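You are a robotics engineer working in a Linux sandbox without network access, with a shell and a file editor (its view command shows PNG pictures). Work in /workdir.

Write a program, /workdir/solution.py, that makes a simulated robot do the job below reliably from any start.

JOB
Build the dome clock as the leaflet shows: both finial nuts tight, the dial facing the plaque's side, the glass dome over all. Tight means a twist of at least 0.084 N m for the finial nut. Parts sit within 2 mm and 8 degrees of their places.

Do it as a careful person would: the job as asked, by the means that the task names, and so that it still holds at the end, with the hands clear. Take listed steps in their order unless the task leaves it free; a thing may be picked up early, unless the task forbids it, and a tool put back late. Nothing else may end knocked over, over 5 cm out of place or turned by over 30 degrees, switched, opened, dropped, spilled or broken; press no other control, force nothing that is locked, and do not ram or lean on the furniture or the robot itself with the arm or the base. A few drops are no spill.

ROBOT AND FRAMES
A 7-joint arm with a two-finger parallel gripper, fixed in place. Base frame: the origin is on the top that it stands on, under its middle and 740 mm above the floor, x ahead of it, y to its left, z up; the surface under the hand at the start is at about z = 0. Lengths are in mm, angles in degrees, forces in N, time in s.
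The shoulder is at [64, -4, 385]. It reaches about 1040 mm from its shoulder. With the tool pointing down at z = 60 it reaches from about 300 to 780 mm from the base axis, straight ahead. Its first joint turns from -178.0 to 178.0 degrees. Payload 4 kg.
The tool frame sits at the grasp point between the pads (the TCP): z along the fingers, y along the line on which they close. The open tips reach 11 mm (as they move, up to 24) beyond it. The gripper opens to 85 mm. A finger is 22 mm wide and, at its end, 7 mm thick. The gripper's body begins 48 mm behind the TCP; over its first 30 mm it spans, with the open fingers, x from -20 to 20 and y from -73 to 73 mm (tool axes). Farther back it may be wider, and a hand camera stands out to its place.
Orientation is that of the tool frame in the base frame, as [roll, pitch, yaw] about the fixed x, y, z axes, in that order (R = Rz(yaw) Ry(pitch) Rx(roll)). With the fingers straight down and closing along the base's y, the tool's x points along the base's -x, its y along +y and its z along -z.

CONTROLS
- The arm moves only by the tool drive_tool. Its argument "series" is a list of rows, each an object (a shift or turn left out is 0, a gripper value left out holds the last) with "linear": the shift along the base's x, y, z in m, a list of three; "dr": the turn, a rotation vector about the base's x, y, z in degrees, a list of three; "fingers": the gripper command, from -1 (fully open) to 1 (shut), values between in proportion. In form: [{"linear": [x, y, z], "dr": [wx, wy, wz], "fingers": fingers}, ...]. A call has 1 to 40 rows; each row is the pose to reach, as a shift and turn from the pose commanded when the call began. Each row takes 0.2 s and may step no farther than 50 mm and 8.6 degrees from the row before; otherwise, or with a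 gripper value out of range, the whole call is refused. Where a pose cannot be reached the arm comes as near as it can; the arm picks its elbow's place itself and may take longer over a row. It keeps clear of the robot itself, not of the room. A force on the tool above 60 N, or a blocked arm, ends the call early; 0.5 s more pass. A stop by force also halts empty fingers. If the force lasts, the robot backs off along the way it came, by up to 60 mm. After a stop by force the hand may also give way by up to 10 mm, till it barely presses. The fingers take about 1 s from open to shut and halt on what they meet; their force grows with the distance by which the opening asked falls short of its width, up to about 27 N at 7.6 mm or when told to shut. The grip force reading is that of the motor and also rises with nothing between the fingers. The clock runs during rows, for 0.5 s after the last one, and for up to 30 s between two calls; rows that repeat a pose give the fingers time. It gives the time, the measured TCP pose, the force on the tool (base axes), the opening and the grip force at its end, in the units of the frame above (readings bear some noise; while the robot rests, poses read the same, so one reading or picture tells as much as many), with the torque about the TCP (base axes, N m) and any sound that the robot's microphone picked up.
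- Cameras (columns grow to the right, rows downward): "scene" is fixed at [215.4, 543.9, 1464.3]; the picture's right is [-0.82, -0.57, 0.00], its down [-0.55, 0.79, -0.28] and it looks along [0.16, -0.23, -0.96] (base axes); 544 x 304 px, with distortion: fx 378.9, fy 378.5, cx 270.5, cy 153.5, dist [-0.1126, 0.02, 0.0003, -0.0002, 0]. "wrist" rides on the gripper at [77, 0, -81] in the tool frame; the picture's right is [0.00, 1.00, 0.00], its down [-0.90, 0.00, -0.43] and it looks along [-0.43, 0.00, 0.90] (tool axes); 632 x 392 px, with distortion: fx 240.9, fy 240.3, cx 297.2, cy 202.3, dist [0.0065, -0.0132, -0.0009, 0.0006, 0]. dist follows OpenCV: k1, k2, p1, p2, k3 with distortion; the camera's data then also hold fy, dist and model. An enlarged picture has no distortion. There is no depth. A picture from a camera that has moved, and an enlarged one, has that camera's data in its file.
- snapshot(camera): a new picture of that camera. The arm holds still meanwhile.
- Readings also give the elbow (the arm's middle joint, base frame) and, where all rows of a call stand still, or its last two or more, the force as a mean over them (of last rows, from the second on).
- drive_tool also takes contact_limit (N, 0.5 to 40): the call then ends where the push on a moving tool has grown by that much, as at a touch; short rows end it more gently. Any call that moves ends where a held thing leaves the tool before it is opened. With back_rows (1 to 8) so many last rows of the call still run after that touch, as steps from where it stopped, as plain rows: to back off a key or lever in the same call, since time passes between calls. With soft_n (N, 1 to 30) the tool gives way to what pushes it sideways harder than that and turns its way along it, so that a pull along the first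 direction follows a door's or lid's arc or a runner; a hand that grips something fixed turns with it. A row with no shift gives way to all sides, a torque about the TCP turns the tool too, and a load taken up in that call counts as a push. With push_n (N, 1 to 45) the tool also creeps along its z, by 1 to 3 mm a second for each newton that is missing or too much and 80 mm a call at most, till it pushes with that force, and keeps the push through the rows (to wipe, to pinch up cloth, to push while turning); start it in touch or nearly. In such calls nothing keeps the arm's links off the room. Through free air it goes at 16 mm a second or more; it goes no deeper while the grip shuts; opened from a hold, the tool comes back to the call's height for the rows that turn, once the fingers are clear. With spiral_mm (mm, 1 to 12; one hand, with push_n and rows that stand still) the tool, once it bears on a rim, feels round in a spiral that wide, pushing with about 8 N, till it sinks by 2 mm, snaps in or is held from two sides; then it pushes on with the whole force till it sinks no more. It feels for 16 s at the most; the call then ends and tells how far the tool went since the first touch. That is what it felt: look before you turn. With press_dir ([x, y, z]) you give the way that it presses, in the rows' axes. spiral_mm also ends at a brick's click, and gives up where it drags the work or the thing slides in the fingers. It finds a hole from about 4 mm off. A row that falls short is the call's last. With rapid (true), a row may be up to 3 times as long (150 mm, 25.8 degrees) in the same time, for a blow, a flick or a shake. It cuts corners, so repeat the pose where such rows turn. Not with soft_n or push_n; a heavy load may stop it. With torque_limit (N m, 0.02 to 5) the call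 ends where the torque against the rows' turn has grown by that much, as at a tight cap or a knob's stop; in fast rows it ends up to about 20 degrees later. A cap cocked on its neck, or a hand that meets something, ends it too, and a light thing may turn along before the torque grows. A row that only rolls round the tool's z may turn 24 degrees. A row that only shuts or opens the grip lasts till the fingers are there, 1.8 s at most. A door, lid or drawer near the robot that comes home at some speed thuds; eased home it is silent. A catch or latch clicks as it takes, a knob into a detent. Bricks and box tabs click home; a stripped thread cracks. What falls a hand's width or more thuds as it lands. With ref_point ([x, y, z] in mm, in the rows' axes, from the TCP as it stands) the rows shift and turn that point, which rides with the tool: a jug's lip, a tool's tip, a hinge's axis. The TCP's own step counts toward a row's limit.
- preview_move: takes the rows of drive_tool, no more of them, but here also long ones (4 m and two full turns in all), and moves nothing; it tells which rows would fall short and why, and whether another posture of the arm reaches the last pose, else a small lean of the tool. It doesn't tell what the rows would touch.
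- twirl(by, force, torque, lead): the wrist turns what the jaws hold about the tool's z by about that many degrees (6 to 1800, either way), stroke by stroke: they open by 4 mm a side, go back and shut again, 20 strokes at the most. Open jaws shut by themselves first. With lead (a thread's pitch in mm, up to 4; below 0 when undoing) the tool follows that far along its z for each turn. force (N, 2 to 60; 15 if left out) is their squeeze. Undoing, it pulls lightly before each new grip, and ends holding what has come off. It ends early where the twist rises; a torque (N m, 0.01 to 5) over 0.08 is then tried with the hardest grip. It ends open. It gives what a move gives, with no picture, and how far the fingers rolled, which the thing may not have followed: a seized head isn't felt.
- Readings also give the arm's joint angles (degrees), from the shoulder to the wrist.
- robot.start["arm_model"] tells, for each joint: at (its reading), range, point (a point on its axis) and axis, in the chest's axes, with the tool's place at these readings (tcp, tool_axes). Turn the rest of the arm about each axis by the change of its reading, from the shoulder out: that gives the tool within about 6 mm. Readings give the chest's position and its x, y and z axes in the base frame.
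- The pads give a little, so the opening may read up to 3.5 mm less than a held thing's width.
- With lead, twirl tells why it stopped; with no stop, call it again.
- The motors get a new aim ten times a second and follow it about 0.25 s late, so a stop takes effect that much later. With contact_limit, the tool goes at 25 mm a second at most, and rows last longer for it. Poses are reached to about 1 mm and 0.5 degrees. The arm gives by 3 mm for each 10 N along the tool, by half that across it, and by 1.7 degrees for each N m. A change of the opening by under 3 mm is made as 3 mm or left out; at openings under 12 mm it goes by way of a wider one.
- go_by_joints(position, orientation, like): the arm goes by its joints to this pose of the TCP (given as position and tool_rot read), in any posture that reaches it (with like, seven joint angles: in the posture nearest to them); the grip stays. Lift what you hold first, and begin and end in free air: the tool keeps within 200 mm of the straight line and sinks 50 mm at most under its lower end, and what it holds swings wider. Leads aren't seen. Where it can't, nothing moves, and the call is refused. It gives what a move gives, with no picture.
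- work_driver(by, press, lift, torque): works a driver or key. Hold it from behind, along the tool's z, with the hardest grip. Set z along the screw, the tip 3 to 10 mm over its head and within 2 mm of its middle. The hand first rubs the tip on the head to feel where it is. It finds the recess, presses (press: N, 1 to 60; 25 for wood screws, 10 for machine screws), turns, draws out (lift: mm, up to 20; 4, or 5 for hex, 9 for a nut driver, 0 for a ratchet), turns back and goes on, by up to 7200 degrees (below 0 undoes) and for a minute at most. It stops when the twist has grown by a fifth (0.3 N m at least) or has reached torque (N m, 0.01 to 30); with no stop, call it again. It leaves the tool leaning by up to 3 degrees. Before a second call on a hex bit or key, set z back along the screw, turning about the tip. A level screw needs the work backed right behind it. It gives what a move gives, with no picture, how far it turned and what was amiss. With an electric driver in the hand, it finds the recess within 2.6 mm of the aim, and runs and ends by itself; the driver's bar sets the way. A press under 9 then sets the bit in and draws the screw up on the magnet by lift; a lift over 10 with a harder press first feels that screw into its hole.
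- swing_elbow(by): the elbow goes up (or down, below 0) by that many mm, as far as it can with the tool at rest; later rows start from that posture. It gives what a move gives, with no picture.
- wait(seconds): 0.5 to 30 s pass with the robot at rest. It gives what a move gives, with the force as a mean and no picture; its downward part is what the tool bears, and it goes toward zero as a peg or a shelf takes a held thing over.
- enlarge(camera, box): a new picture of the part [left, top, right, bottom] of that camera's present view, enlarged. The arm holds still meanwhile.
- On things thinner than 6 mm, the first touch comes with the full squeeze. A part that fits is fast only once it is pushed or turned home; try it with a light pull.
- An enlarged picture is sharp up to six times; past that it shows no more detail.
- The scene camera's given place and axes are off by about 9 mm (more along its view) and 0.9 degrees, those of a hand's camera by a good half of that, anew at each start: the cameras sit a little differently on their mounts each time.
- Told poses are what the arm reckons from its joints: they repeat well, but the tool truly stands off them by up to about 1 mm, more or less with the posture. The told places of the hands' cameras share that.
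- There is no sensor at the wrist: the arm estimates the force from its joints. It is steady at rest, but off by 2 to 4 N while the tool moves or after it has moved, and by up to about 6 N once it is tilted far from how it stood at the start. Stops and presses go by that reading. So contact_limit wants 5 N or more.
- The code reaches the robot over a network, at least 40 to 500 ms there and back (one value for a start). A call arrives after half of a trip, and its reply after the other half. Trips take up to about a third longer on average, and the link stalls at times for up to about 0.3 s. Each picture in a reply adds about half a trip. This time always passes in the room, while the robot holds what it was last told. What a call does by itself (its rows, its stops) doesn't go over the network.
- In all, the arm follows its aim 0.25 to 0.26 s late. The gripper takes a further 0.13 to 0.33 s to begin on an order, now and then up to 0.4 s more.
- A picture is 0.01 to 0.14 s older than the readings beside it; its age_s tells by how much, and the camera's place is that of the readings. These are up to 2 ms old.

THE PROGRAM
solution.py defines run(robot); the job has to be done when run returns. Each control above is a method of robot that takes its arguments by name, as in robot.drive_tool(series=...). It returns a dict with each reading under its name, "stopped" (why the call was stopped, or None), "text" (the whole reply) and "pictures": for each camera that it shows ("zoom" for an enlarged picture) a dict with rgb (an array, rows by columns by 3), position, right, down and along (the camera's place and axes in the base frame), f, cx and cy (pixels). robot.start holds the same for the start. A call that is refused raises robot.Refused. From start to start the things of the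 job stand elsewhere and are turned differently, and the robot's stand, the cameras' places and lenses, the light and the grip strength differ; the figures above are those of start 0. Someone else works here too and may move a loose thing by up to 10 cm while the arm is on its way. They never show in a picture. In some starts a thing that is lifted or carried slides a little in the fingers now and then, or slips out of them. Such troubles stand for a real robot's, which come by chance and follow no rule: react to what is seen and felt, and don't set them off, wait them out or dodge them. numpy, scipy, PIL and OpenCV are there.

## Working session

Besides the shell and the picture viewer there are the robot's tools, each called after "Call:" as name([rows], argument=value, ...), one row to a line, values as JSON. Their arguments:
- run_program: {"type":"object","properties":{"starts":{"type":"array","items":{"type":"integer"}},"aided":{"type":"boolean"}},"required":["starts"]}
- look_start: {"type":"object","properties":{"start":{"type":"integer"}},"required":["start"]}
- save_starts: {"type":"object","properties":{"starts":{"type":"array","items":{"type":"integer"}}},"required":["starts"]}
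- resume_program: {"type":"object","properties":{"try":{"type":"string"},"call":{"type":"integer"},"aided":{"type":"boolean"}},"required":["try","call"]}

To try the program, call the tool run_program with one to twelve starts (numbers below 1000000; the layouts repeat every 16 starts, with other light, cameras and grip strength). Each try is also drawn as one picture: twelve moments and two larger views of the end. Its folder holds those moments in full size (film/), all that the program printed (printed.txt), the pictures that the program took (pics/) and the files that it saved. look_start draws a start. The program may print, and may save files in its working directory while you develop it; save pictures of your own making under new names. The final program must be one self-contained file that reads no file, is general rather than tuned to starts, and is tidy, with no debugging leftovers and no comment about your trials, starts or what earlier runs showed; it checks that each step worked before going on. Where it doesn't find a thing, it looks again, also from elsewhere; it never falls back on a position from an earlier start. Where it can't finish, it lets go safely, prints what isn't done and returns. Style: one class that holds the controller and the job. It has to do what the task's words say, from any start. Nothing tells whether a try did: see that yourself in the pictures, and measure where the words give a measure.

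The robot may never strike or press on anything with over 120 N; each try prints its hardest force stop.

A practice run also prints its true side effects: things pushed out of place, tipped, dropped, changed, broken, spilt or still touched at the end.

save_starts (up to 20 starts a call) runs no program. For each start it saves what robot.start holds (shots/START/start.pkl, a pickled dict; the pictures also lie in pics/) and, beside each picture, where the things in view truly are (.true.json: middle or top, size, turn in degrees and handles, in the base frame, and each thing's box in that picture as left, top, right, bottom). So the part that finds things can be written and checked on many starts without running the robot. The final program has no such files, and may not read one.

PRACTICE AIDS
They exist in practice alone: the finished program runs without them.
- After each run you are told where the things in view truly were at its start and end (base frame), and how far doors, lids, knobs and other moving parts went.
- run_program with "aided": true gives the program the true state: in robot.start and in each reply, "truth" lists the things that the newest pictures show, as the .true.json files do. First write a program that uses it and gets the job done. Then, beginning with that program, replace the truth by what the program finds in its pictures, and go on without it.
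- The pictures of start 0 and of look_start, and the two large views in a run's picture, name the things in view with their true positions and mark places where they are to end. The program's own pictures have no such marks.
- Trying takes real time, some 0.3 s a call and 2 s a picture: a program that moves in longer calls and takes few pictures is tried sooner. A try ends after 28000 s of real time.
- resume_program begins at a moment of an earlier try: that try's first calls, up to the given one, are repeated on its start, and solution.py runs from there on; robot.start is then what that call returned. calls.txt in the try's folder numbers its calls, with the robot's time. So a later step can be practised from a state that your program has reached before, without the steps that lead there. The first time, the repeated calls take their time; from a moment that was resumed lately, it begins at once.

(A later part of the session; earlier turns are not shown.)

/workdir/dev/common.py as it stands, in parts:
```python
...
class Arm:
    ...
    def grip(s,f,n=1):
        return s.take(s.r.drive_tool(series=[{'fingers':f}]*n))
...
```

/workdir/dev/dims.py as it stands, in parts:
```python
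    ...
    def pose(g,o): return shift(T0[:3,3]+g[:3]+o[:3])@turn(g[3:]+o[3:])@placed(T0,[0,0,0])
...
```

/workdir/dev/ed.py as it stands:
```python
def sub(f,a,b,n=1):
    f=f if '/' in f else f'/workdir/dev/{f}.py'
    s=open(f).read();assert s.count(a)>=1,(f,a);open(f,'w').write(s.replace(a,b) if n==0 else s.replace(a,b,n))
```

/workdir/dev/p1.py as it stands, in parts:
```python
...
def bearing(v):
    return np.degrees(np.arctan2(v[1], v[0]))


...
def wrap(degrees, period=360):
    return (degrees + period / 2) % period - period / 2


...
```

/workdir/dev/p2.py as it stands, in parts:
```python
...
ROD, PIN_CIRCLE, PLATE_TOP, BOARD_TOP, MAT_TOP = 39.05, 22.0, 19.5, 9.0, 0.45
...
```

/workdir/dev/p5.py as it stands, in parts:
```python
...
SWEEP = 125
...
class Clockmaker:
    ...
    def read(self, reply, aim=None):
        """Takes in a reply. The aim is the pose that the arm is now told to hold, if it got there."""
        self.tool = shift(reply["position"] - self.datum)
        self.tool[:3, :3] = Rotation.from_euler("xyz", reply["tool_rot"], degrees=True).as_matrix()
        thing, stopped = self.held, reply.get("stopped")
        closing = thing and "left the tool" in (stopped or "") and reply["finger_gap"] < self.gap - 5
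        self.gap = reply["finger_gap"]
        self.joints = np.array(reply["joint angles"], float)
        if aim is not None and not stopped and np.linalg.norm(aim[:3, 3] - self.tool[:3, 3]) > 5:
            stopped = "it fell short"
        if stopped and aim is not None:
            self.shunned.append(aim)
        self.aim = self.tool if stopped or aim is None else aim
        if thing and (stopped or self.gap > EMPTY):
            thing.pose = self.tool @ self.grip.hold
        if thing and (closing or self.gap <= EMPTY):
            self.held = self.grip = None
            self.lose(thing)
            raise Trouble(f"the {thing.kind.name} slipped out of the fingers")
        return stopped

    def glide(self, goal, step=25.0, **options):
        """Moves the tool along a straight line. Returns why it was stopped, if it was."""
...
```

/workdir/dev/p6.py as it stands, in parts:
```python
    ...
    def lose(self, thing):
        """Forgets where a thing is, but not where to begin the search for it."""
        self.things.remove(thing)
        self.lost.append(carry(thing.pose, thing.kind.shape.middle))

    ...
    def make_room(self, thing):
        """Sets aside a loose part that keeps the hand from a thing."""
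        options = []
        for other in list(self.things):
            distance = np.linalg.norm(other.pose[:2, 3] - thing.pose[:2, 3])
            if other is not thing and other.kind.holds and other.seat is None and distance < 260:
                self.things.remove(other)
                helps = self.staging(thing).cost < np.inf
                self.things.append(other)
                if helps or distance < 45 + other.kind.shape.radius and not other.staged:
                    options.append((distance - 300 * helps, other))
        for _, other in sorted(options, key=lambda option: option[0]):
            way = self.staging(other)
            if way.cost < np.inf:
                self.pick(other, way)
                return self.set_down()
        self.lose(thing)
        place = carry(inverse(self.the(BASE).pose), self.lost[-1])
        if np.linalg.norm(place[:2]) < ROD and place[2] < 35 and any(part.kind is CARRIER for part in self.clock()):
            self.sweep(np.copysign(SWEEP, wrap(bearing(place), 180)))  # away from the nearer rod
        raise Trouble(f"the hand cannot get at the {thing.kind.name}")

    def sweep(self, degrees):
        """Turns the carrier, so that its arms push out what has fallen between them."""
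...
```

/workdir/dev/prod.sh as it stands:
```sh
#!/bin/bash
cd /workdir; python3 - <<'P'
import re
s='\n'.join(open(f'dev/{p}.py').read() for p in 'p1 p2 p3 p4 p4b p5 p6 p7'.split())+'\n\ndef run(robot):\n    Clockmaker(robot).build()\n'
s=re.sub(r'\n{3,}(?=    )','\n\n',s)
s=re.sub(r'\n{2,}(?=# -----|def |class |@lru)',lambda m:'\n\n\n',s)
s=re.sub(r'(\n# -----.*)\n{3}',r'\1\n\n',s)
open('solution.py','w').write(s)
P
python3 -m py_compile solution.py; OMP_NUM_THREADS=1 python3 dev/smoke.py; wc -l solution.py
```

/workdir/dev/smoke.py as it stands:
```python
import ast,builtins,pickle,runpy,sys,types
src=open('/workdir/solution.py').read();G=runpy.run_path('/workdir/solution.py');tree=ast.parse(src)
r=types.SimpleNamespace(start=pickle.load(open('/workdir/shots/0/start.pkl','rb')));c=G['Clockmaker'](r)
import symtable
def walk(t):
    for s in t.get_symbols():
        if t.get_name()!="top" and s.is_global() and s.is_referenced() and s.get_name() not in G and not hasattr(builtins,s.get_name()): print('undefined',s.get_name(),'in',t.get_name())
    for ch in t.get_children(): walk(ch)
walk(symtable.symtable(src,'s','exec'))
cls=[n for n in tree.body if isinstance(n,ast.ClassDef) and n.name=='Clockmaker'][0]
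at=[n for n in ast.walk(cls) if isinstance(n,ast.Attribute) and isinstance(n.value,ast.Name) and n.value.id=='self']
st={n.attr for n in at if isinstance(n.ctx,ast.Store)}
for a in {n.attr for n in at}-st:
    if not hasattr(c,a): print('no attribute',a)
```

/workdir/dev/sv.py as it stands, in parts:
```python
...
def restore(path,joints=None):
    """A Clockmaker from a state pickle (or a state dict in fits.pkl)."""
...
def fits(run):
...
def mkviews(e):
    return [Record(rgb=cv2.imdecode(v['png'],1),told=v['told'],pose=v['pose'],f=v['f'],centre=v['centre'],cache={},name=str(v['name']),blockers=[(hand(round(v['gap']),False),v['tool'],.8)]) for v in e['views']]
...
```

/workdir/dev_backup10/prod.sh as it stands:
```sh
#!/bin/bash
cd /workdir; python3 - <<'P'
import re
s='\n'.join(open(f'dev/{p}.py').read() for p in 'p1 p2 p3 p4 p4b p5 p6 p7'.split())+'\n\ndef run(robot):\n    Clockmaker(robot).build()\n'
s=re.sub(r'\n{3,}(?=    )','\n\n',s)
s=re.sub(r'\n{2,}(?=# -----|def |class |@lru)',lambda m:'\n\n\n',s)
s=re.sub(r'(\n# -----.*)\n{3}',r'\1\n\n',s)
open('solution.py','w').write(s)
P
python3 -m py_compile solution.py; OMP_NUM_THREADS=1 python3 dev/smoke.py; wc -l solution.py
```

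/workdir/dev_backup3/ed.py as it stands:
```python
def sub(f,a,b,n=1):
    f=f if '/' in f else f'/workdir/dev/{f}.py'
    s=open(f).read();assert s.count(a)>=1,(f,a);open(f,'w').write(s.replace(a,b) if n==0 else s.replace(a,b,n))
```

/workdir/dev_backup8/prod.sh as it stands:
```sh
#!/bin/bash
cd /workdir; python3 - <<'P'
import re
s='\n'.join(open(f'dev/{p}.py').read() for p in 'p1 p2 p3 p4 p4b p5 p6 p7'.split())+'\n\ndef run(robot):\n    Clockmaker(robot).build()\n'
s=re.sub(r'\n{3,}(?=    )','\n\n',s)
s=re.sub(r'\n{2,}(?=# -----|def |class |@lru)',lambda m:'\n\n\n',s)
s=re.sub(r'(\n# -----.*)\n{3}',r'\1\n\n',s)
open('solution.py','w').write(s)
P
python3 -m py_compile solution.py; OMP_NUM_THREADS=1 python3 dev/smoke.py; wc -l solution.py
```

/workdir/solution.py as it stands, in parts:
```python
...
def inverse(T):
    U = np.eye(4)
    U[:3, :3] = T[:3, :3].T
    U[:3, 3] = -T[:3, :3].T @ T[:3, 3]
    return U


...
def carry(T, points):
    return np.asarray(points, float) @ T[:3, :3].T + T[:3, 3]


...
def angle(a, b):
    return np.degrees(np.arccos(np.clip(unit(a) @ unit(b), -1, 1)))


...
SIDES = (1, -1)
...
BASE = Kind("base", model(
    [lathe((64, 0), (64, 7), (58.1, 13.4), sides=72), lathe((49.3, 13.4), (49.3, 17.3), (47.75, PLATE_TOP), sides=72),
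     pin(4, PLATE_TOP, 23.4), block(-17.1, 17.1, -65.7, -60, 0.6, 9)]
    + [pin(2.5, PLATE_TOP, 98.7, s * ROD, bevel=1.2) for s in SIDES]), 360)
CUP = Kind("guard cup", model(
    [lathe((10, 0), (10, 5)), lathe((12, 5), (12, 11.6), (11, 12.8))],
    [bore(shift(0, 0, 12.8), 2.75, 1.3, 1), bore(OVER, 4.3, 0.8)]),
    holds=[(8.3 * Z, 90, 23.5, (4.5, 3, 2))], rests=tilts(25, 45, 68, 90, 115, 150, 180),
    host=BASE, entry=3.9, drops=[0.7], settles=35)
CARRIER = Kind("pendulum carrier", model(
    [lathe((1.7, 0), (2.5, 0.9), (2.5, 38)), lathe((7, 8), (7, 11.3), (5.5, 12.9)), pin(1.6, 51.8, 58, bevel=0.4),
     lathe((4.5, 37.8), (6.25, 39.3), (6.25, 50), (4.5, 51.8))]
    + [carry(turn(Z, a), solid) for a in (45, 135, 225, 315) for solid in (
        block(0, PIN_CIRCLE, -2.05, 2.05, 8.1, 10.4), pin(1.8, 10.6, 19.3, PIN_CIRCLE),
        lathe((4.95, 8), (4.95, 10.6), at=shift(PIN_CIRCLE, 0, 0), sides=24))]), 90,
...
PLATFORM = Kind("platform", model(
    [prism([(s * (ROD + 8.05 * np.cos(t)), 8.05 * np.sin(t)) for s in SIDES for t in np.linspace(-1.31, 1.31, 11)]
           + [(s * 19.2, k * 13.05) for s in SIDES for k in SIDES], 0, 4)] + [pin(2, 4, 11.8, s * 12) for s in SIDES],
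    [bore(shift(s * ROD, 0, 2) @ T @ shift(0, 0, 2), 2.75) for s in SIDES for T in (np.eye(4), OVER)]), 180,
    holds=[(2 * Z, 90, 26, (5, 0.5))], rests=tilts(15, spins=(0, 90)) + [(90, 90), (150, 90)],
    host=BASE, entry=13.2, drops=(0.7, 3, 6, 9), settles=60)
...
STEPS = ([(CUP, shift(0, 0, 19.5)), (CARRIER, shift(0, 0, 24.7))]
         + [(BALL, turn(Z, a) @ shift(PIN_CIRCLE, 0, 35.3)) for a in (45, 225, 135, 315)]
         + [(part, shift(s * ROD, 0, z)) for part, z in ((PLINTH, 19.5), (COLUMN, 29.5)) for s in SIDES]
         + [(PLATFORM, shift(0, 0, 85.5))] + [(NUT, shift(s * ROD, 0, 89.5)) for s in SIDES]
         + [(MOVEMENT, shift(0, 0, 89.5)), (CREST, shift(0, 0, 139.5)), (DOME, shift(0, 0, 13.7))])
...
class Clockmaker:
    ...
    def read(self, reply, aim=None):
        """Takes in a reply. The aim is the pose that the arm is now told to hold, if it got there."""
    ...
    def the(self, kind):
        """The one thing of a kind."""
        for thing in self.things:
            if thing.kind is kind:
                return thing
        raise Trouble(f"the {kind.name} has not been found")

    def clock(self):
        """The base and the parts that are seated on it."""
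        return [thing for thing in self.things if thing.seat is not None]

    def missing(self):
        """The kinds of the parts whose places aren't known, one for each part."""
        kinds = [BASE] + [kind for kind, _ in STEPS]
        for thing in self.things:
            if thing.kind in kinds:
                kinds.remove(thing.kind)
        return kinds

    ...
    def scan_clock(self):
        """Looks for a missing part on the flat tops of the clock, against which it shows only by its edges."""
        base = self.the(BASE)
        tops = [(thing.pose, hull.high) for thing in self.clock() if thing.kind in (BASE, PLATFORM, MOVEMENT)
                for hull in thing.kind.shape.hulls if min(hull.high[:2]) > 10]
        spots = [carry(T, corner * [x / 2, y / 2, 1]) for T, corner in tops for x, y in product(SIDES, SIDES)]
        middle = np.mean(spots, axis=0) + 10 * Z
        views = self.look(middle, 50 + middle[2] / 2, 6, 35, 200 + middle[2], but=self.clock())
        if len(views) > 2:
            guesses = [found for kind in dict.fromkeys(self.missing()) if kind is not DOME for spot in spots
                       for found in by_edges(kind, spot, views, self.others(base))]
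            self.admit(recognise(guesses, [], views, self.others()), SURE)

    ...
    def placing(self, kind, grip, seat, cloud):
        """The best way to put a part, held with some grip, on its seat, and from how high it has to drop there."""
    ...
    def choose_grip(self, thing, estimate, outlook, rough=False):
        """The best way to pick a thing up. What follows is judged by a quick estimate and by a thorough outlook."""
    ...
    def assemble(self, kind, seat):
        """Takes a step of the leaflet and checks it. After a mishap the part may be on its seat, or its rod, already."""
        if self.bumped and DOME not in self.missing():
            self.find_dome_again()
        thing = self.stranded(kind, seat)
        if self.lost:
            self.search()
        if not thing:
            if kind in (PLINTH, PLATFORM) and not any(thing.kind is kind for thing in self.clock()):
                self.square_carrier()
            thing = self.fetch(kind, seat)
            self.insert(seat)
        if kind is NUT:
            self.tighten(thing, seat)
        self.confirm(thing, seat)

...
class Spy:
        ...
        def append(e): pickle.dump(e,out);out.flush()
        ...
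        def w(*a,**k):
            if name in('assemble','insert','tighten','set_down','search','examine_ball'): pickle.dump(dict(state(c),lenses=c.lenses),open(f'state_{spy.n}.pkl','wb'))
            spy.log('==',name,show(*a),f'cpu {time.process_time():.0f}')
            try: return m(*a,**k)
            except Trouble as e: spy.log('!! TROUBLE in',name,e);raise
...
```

```bash
cd /workdir && grep -n "def sweep" dev/p6.py && cat > dev/e54.py <<'E'
from ed import sub
sub('p5','''        spots = [carry(T, corner * [x / 2, y / 2, 1]) for T, corner in tops for x, y in product(SIDES, SIDES)]
        middle = np.mean(spots, axis=0) + 10 * Z
''','''        spots = [carry(T, corner * [x / 2, y / 2, 1]) for T, corner in tops for x, y in product(SIDES, SIDES)]
        if self.fitted(CUP) and not self.fitted(CARRIER):
            spots.append(carry(self.the(CUP).pose, CUP.shape.hulls[1].high * Z))
        middle = np.mean(spots, axis=0) + 10 * Z
''')
sub('p5','''    def missing(self):''','''    def fitted(self, kind):
        """Whether a part of a kind is seated on the clock."""
        return any(thing.kind is kind for thing in self.clock())

    def missing(self):''')
sub('p6','''place[2] < 35 and any(part.kind is CARRIER for part in self.clock()):''','''self.fitted(CARRIER) and not self.fitted(PLATFORM):''')
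sub('p7','''not any(thing.kind is kind for thing in self.clock()):''','''not self.fitted(kind):''')
E
(cd dev && python3 e54.py) && bash dev/prod.sh && cp solution.py prod_v4.py; dev/lg 039_start213 300 430 '==|!!|recog|DROP|fit' 200; dev/lg 039_start228 260 400 '==|!!|recog|DROP' 200; ls runs/039_start228/*.pkl | tr '\n' ' '
```

```text
313:    def sweep(self, degrees):
2104 solution.py
[304] fit settle carrier [304] d [ 0.14 0.52 -0.06] w [0.09 0.46 0.01] share 0.54 len 232
[306] DROPTEST drop carrier [-10.84 3.37 65.43]
[307] !! TROUBLE in assemble test drop of the carrier
[307] == recover cpu 59
[308] == assemble carrier cpu 59
[321] fit refit carrier [313 317 321] d [ 0.05 -0.38 0.16] w [-1.39 0.46 1.07] share 0.14 len 67
[321] fit refit carrier [313 317 321] d [ 0.22 -0.38 0.13] w [ 0.03 -0.07 -0.21] share 0.14 len 71
[321] fit refit carrier [313 317 321] d [-0.28 0.64 -0 ] w [-0.93 0.82 -0.55] share 0.16 len 79
[321] fit refit carrier [313 317 321] d [ 0.05 -0.38 0.16] w [-1.39 0.46 1.07] share 0.14 len 67
[321] fit refit carrier [313 317 321] d [ 0.22 -0.38 0.13] w [ 0.03 -0.07 -0.21] share 0.14 len 71
[321] fit refit carrier [313 317 321] d [-0.28 0.64 -0 ] w [-0.93 0.82 -0.55] share 0.16 len 79
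[321] == search cpu 65
[335] == scan_clock cpu 66
[353] recognise [338 341 344 347 350 353] carrier [475.35 142.15 36.31] tilt 113 share 0.17
[354] == survey cpu 152
[406] == scan_clock cpu 155
[424] recognise [409 412 415 418 421 424] carrier [485.15 139.86 19.05] tilt 128 share 0.15
[424] DROPTEST truth carrier [(array([-7. 2. 62.]) 0)] found []
[424] == search cpu 231
[425] == survey cpu 231
[275] DROPTEST drop carrier [ 7.56 11.53 51.84]
[276] !! TROUBLE in assemble test drop of the carrier
[276] == recover cpu 61
[276] == assemble carrier cpu 61
[289] == search cpu 66
[304] == scan_clock cpu 68
[322] recognise [307 310 313 316 319 322] carrier [546.53 82.88 41.84] tilt 51 share 0.16
[323] == survey cpu 161
[374] == scan_clock cpu 163
[392] recognise [377 380 383 386 389 392] carrier [552.33 82.94 44.93] tilt 90 share 0.14
[392] DROPTEST truth carrier [(array([ 5. 8. 62.]) 0)] found []
[392] == search cpu 240
[393] == survey cpu 240
runs/039_start228/fits.pkl runs/039_start228/state_222.pkl runs/039_start228/state_238.pkl runs/039_start228/state_256.pkl runs/039_start228/state_276.pkl runs/039_start228/state_289.pkl runs/039_start228/state_392.pkl runs/039_start228/state_464.pkl runs/039_start228/state_476.pkl runs/039_start228/state_549.pkl runs/039_start228/state_561.pkl 
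```

```bash
cd /workdir && cat > dev/t92.py <<'E'
exec(open('/workdir/dev/sv.py').read())
import sys
KN.update({'pendulum carrier':CARRIER,'carrier':CARRIER})
run=sys.argv[1]
L=[e for e in fits(run) if e['who']=='recognise' and len(e['views'])==6]
for e in L[:2]:
    c=restore(e['state']);views=mkviews(e);c.look=lambda *a,**k:views;t0=time.time();n=len(c.things)
    c.scan_clock();t=c.things[-1]
    print(run,e['n'],len(c.things)>n and (t.kind.name,carry(inverse(c.the(BASE).pose)@t.pose,t.kind.shape.middle).round(1),angle(t.pose[:3,2],Z)),f'{time.time()-t0:.0f}s',flush=True)
    if len(c.things)>n:
        seat=STEPS[1][1];w=c.choose_grip(t, lambda grip: 0.4 * abs(grip.pitch), lambda grip, cloud: c.placing(CARRIER, grip, seat, cloud).cost);print('  direct',w.cost,flush=True)
E
(OMP_NUM_THREADS=1 timeout 550 python3 dev/t92.py 039_start213 > /tmp/a.txt 2>&1 &  OMP_NUM_THREADS=1 timeout 550 python3 dev/t92.py 039_start228 > /tmp/b.txt 2>&1; wait); cat /tmp/a.txt /tmp/b.txt; grep -n 'Kind("' solution.py | cut -c1-70
```

```text
039_start213 353 ('pendulum carrier', array([-6.9,  2.2, 62.1]), np.float64(0.02986434258382701)) 101s
  direct 6.078406810464095
039_start213 424 ('pendulum carrier', array([-7. ,  2.1, 61.9]), np.float64(0.03665890482881602)) 99s
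  direct 5.5780043558362475
039_start228 322 ('pendulum carrier', array([ 4.9,  7.7, 62.3]), np.float64(0.10744711288591209)) 104s
  direct 7.628434341010632
039_start228 392 ('pendulum carrier', array([ 5. ,  7.8, 62.2]), np.float64(0.2915625992615953)) 103s
  direct 3.2107748630807684
258:BASE = Kind("base", model(
262:CUP = Kind("guard cup", model(
267:CARRIER = Kind("pendulum carrier", model(
275:BALL = Kind("pendulum ball", model(
278:PLINTH = Kind("column plinth", model(
282:COLUMN = Kind("fluted column", model(
286:PLATFORM = Kind("platform", model(
292:NUT = Kind("finial nut", model(
296:MOVEMENT = Kind("movement", model(
305:CREST = Kind("crest", model(
315:DOME = Kind("glass dome", model(
320:LEFT_BOARD = Kind("pendulum board", model(
324:RIGHT_BOARD = Kind("movement board", model(
328:LEAFLET = Kind("leaflet", model(
330:STAND = Kind("stand", model(
```

```bash
cd /workdir && cat > dev/e55.py <<'E'
from ed import sub
sub('p6','''        self.lose(thing)
        place = carry(inverse(self.the(BASE).pose), self.lost[-1])
        if np.linalg.norm(place[:2]) < ROD and self.fitted(CARRIER) and not self.fitted(PLATFORM):
            self.sweep(np.copysign(SWEEP, wrap(bearing(place), 180)))  # away from the nearer rod
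''','''        place = carry(inverse(self.the(BASE).pose) @ thing.pose, thing.kind.shape.middle)
        try:
            if np.linalg.norm(place[:2]) < ROD and self.fitted(CARRIER) and not self.fitted(PLATFORM):
                self.sweep(np.copysign(SWEEP, wrap(bearing(place), 180)))  # away from the nearer rod
        finally:
            self.lose(thing)
''')
E
(cd dev && python3 e55.py); dev/lg 039_start214 1190 1500 '==|!!|recog|DROP' 160 | head -30; ls runs/039_start214 | grep 'state_1[2-4]' | tr '\n' ' '; cat > dev/t93.py <<'E'
exec(open('/workdir/dev/sv.py').read())
import sys
c=restore(sys.argv[1])
B=inverse(c.the(BASE).pose)
for t in c.things:
    if np.linalg.norm(carry(B@t.pose,t.kind.shape.middle)[:2])<70: print(t.kind.name,carry(B,t.pose[:3,3]).round(1),(B@t.pose)[:3,2].round(2))
print(c.lost and carry(B,c.lost[-1]))
E
OMP_NUM_THREADS=1 python3 dev/t93.py $(ls runs/039_start214/state_1[2-4]??.pkl | sed -n 3p)
```

```text
[1201] DROPTEST drop fluted column [ 23.64 -0.28 113.08]
[1202] !! TROUBLE in assemble test drop of the fluted column
[1202] == recover cpu 216
[1202] == assemble fluted column cpu 216
[1214] == search cpu 220
[1227] == scan_clock cpu 221
[1245] recognise [1230 1233 1236 1239 1242 1245] fluted column [558.06 93.18 39.58] tilt 57 share 0.62
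[1245] DROPTEST truth fluted column [(array([12. -1. 40.]) 58)] found [(array([12. -1. 39.]) 57)]
[1245] == make_room cpu 292
[1245] !! TROUBLE in make_room the hand cannot get at the fluted column
[1245] !! TROUBLE in assemble the hand cannot get at the fluted column
[1245] == recover cpu 440
[1246] == assemble fluted column cpu 440
[1258] == search cpu 444
[1273] == scan_clock cpu 445
[1291] recognise [1276 1279 1282 1285 1288 1291] fluted column [558 93.36 39.64] tilt 123 share 0.63
[1291] == make_room cpu 514
[1291] !! TROUBLE in make_room the hand cannot get at the fluted column
[1291] !! TROUBLE in assemble the hand cannot get at the fluted column
[1291] == recover cpu 666
[1291] == assemble fluted column cpu 666
[1303] == search cpu 671
[1316] == scan_clock cpu 672
[1334] recognise [1319 1322 1325 1328 1331 1334] fluted column [535.18 144.82 16 ] tilt 90 share 0.14
[1335] == survey cpu 715
[1401] recognise [1390 1396 1401] None
[1415] recognise [1406 1410 1415] None
[1429] recognise [1419 1425 1429] None
[1441] recognise [1432 1436 1441] None
[1453] recognise [1445 1449 1453] None
state_1202.pkl state_1214.pkl state_1246.pkl state_1258.pkl state_1291.pkl state_1303.pkl base [0. 0. 0.] [-0.  0.  1.]
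column plinth [38.9 -0.1 19.3] [ 0.02 -0.    1.  ]
guard cup [ 0.3 -0.2 19.6] [ 0. -0.  1.]
pendulum carrier [ 0.2  0.7 24.8] [0. 0. 1.]
pendulum ball [16.4 16.2 35.6] [-0.  0.  1.]
pendulum ball [-15.5 -14.5  35.7] [0. 0. 1.]
pendulum ball [-15.   16.8  35.3] [0. 0. 1.]
pendulum ball [ 15.6 -15.   35.7] [0. 0. 1.]
column plinth [-39.    0.5  19.3] [-0.01  0.    1.  ]
[]
```

View /workdir/runs/039_start214/film.png

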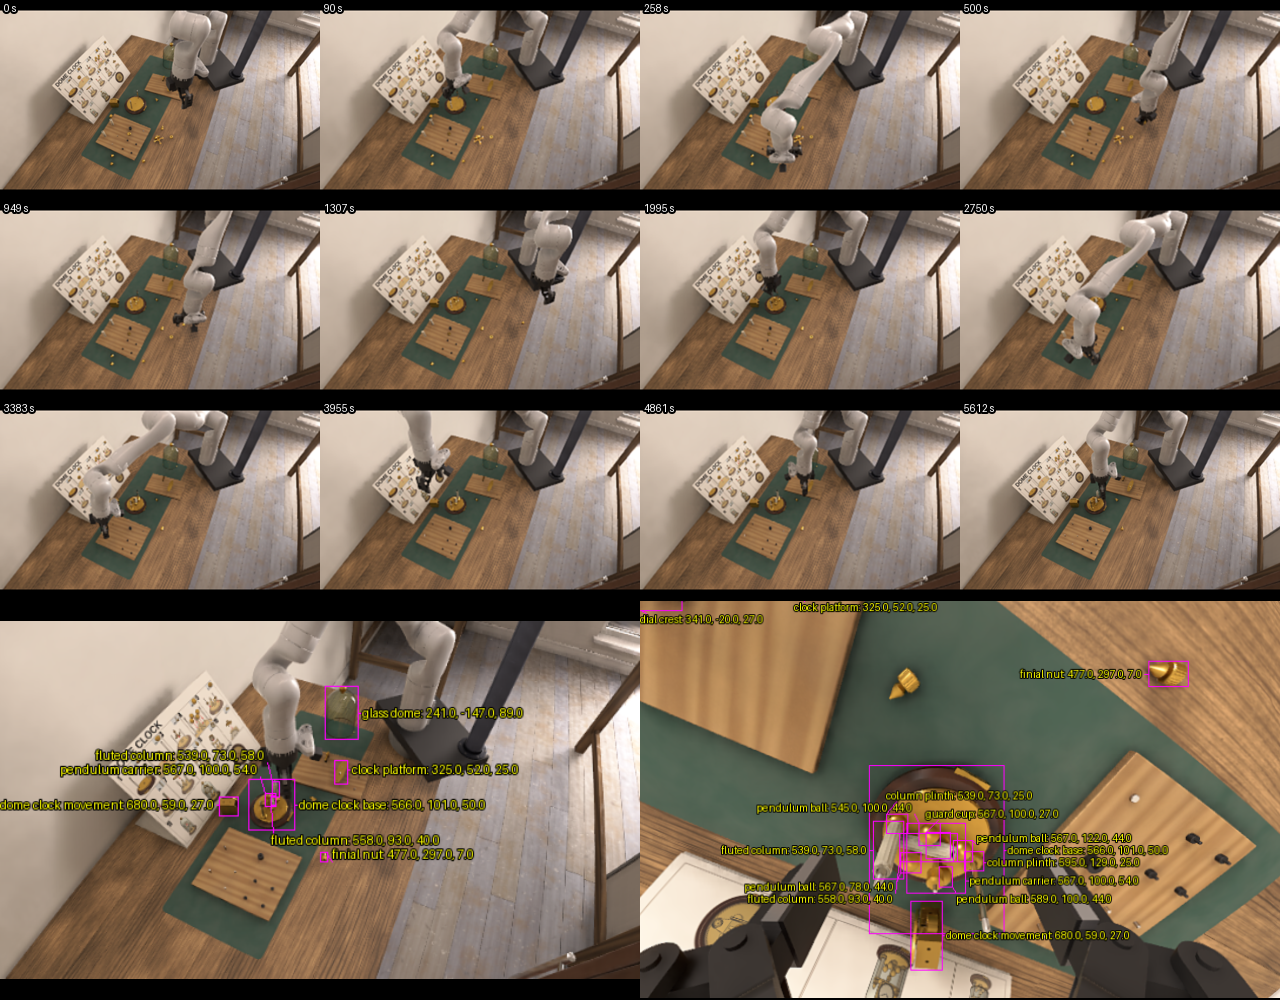

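```bash
cd /workdir && bash dev/prod.sh && cp solution.py prod_v4.py && diff prod_v3.py prod_v4.py
```

```text
2106 solution.py
962a963
> SWEEP = 125
1360a1362,1365
>     def fitted(self, kind):
>         """Whether a part of a kind is seated on the clock."""
>         return any(thing.kind is kind for thing in self.clock())
> 
1499a1505,1506
>         if self.fitted(CUP) and not self.fitted(CARRIER):
>             spots.append(carry(self.the(CUP).pose, CUP.shape.hulls[1].high * Z))
1667a1675,1678
>     def coaxial_grip(self, thing):
>         """The best way to take a thing so that the wrist turns it about its own axis."""
>         return self.choose_grip(thing, lambda grip: 0 if coaxial(grip) else np.inf, lambda *_: 0)
> 
1847c1858,1863
<         self.lose(thing)
---
>         place = carry(inverse(self.the(BASE).pose) @ thing.pose, thing.kind.shape.middle)
>         try:
>             if np.linalg.norm(place[:2]) < ROD and self.fitted(CARRIER) and not self.fitted(PLATFORM):
>                 self.sweep(np.copysign(SWEEP, wrap(bearing(place), 180)))  # away from the nearer rod
>         finally:
>             self.lose(thing)
1849a1866,1878
>     def sweep(self, degrees):
>         """Turns the carrier, so that its arms push out what has fallen between them."""
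>         carrier = self.the(CARRIER)
>         before = carrier.pose
>         self.grasp(carrier, self.coaxial_grip(carrier))
>         self.held = self.grip = None
>         carrier.pose = CARRIER.nearest(carrier.pose, before)
>         reply = self.robot.twirl(by=-float(degrees), force=15, torque=0.07)
>         self.read(reply)
>         self.note(carrier, carrier.pose @ turn(Z, np.copysign(reply["fingers rolled"], degrees)))
>         self.let_go(self.gap)
>         self.sight_carrier()
> 
1986c2015
<             self.grasp(nut, self.choose_grip(nut, lambda grip: 0 if coaxial(grip) else np.inf, lambda *_: 0))
---
>             self.grasp(nut, self.coaxial_grip(nut))
2002a2032,2038
>     def sight_carrier(self):
>         """Measures where the base stands and how the carrier is turned on it."""
>         base = self.the(BASE)
>         views = self.look(carry(base.pose, 35 * Z), 70, 2, 20, 230, but=self.clock())
>         self.insist(self.refit(base, views, 2.5, (2, 2, 0.7, 0.15, 0.15, 2))
>                     and self.refit(self.the(CARRIER), views, 2.5, (0.5, 0.5, 0.5, 0.5, 0.5, 15)))
> 
2007,2009c2043
<             views = self.look(carry(base.pose, 35 * Z), 70, 2, 20, 230, but=self.clock())
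<             self.insist(self.refit(base, views, 2.5, (2, 2, 0.7, 0.15, 0.15, 2))
<                         and self.refit(carrier, views, 2.5, (0.5, 0.5, 0.5, 0.5, 0.5, 15)))
---
>             self.sight_carrier()
2029c2063
<             if kind in (PLINTH, PLATFORM) and not any(thing.kind is kind for thing in self.clock()):
---
>             if kind in (PLINTH, PLATFORM) and not self.fitted(kind):
```

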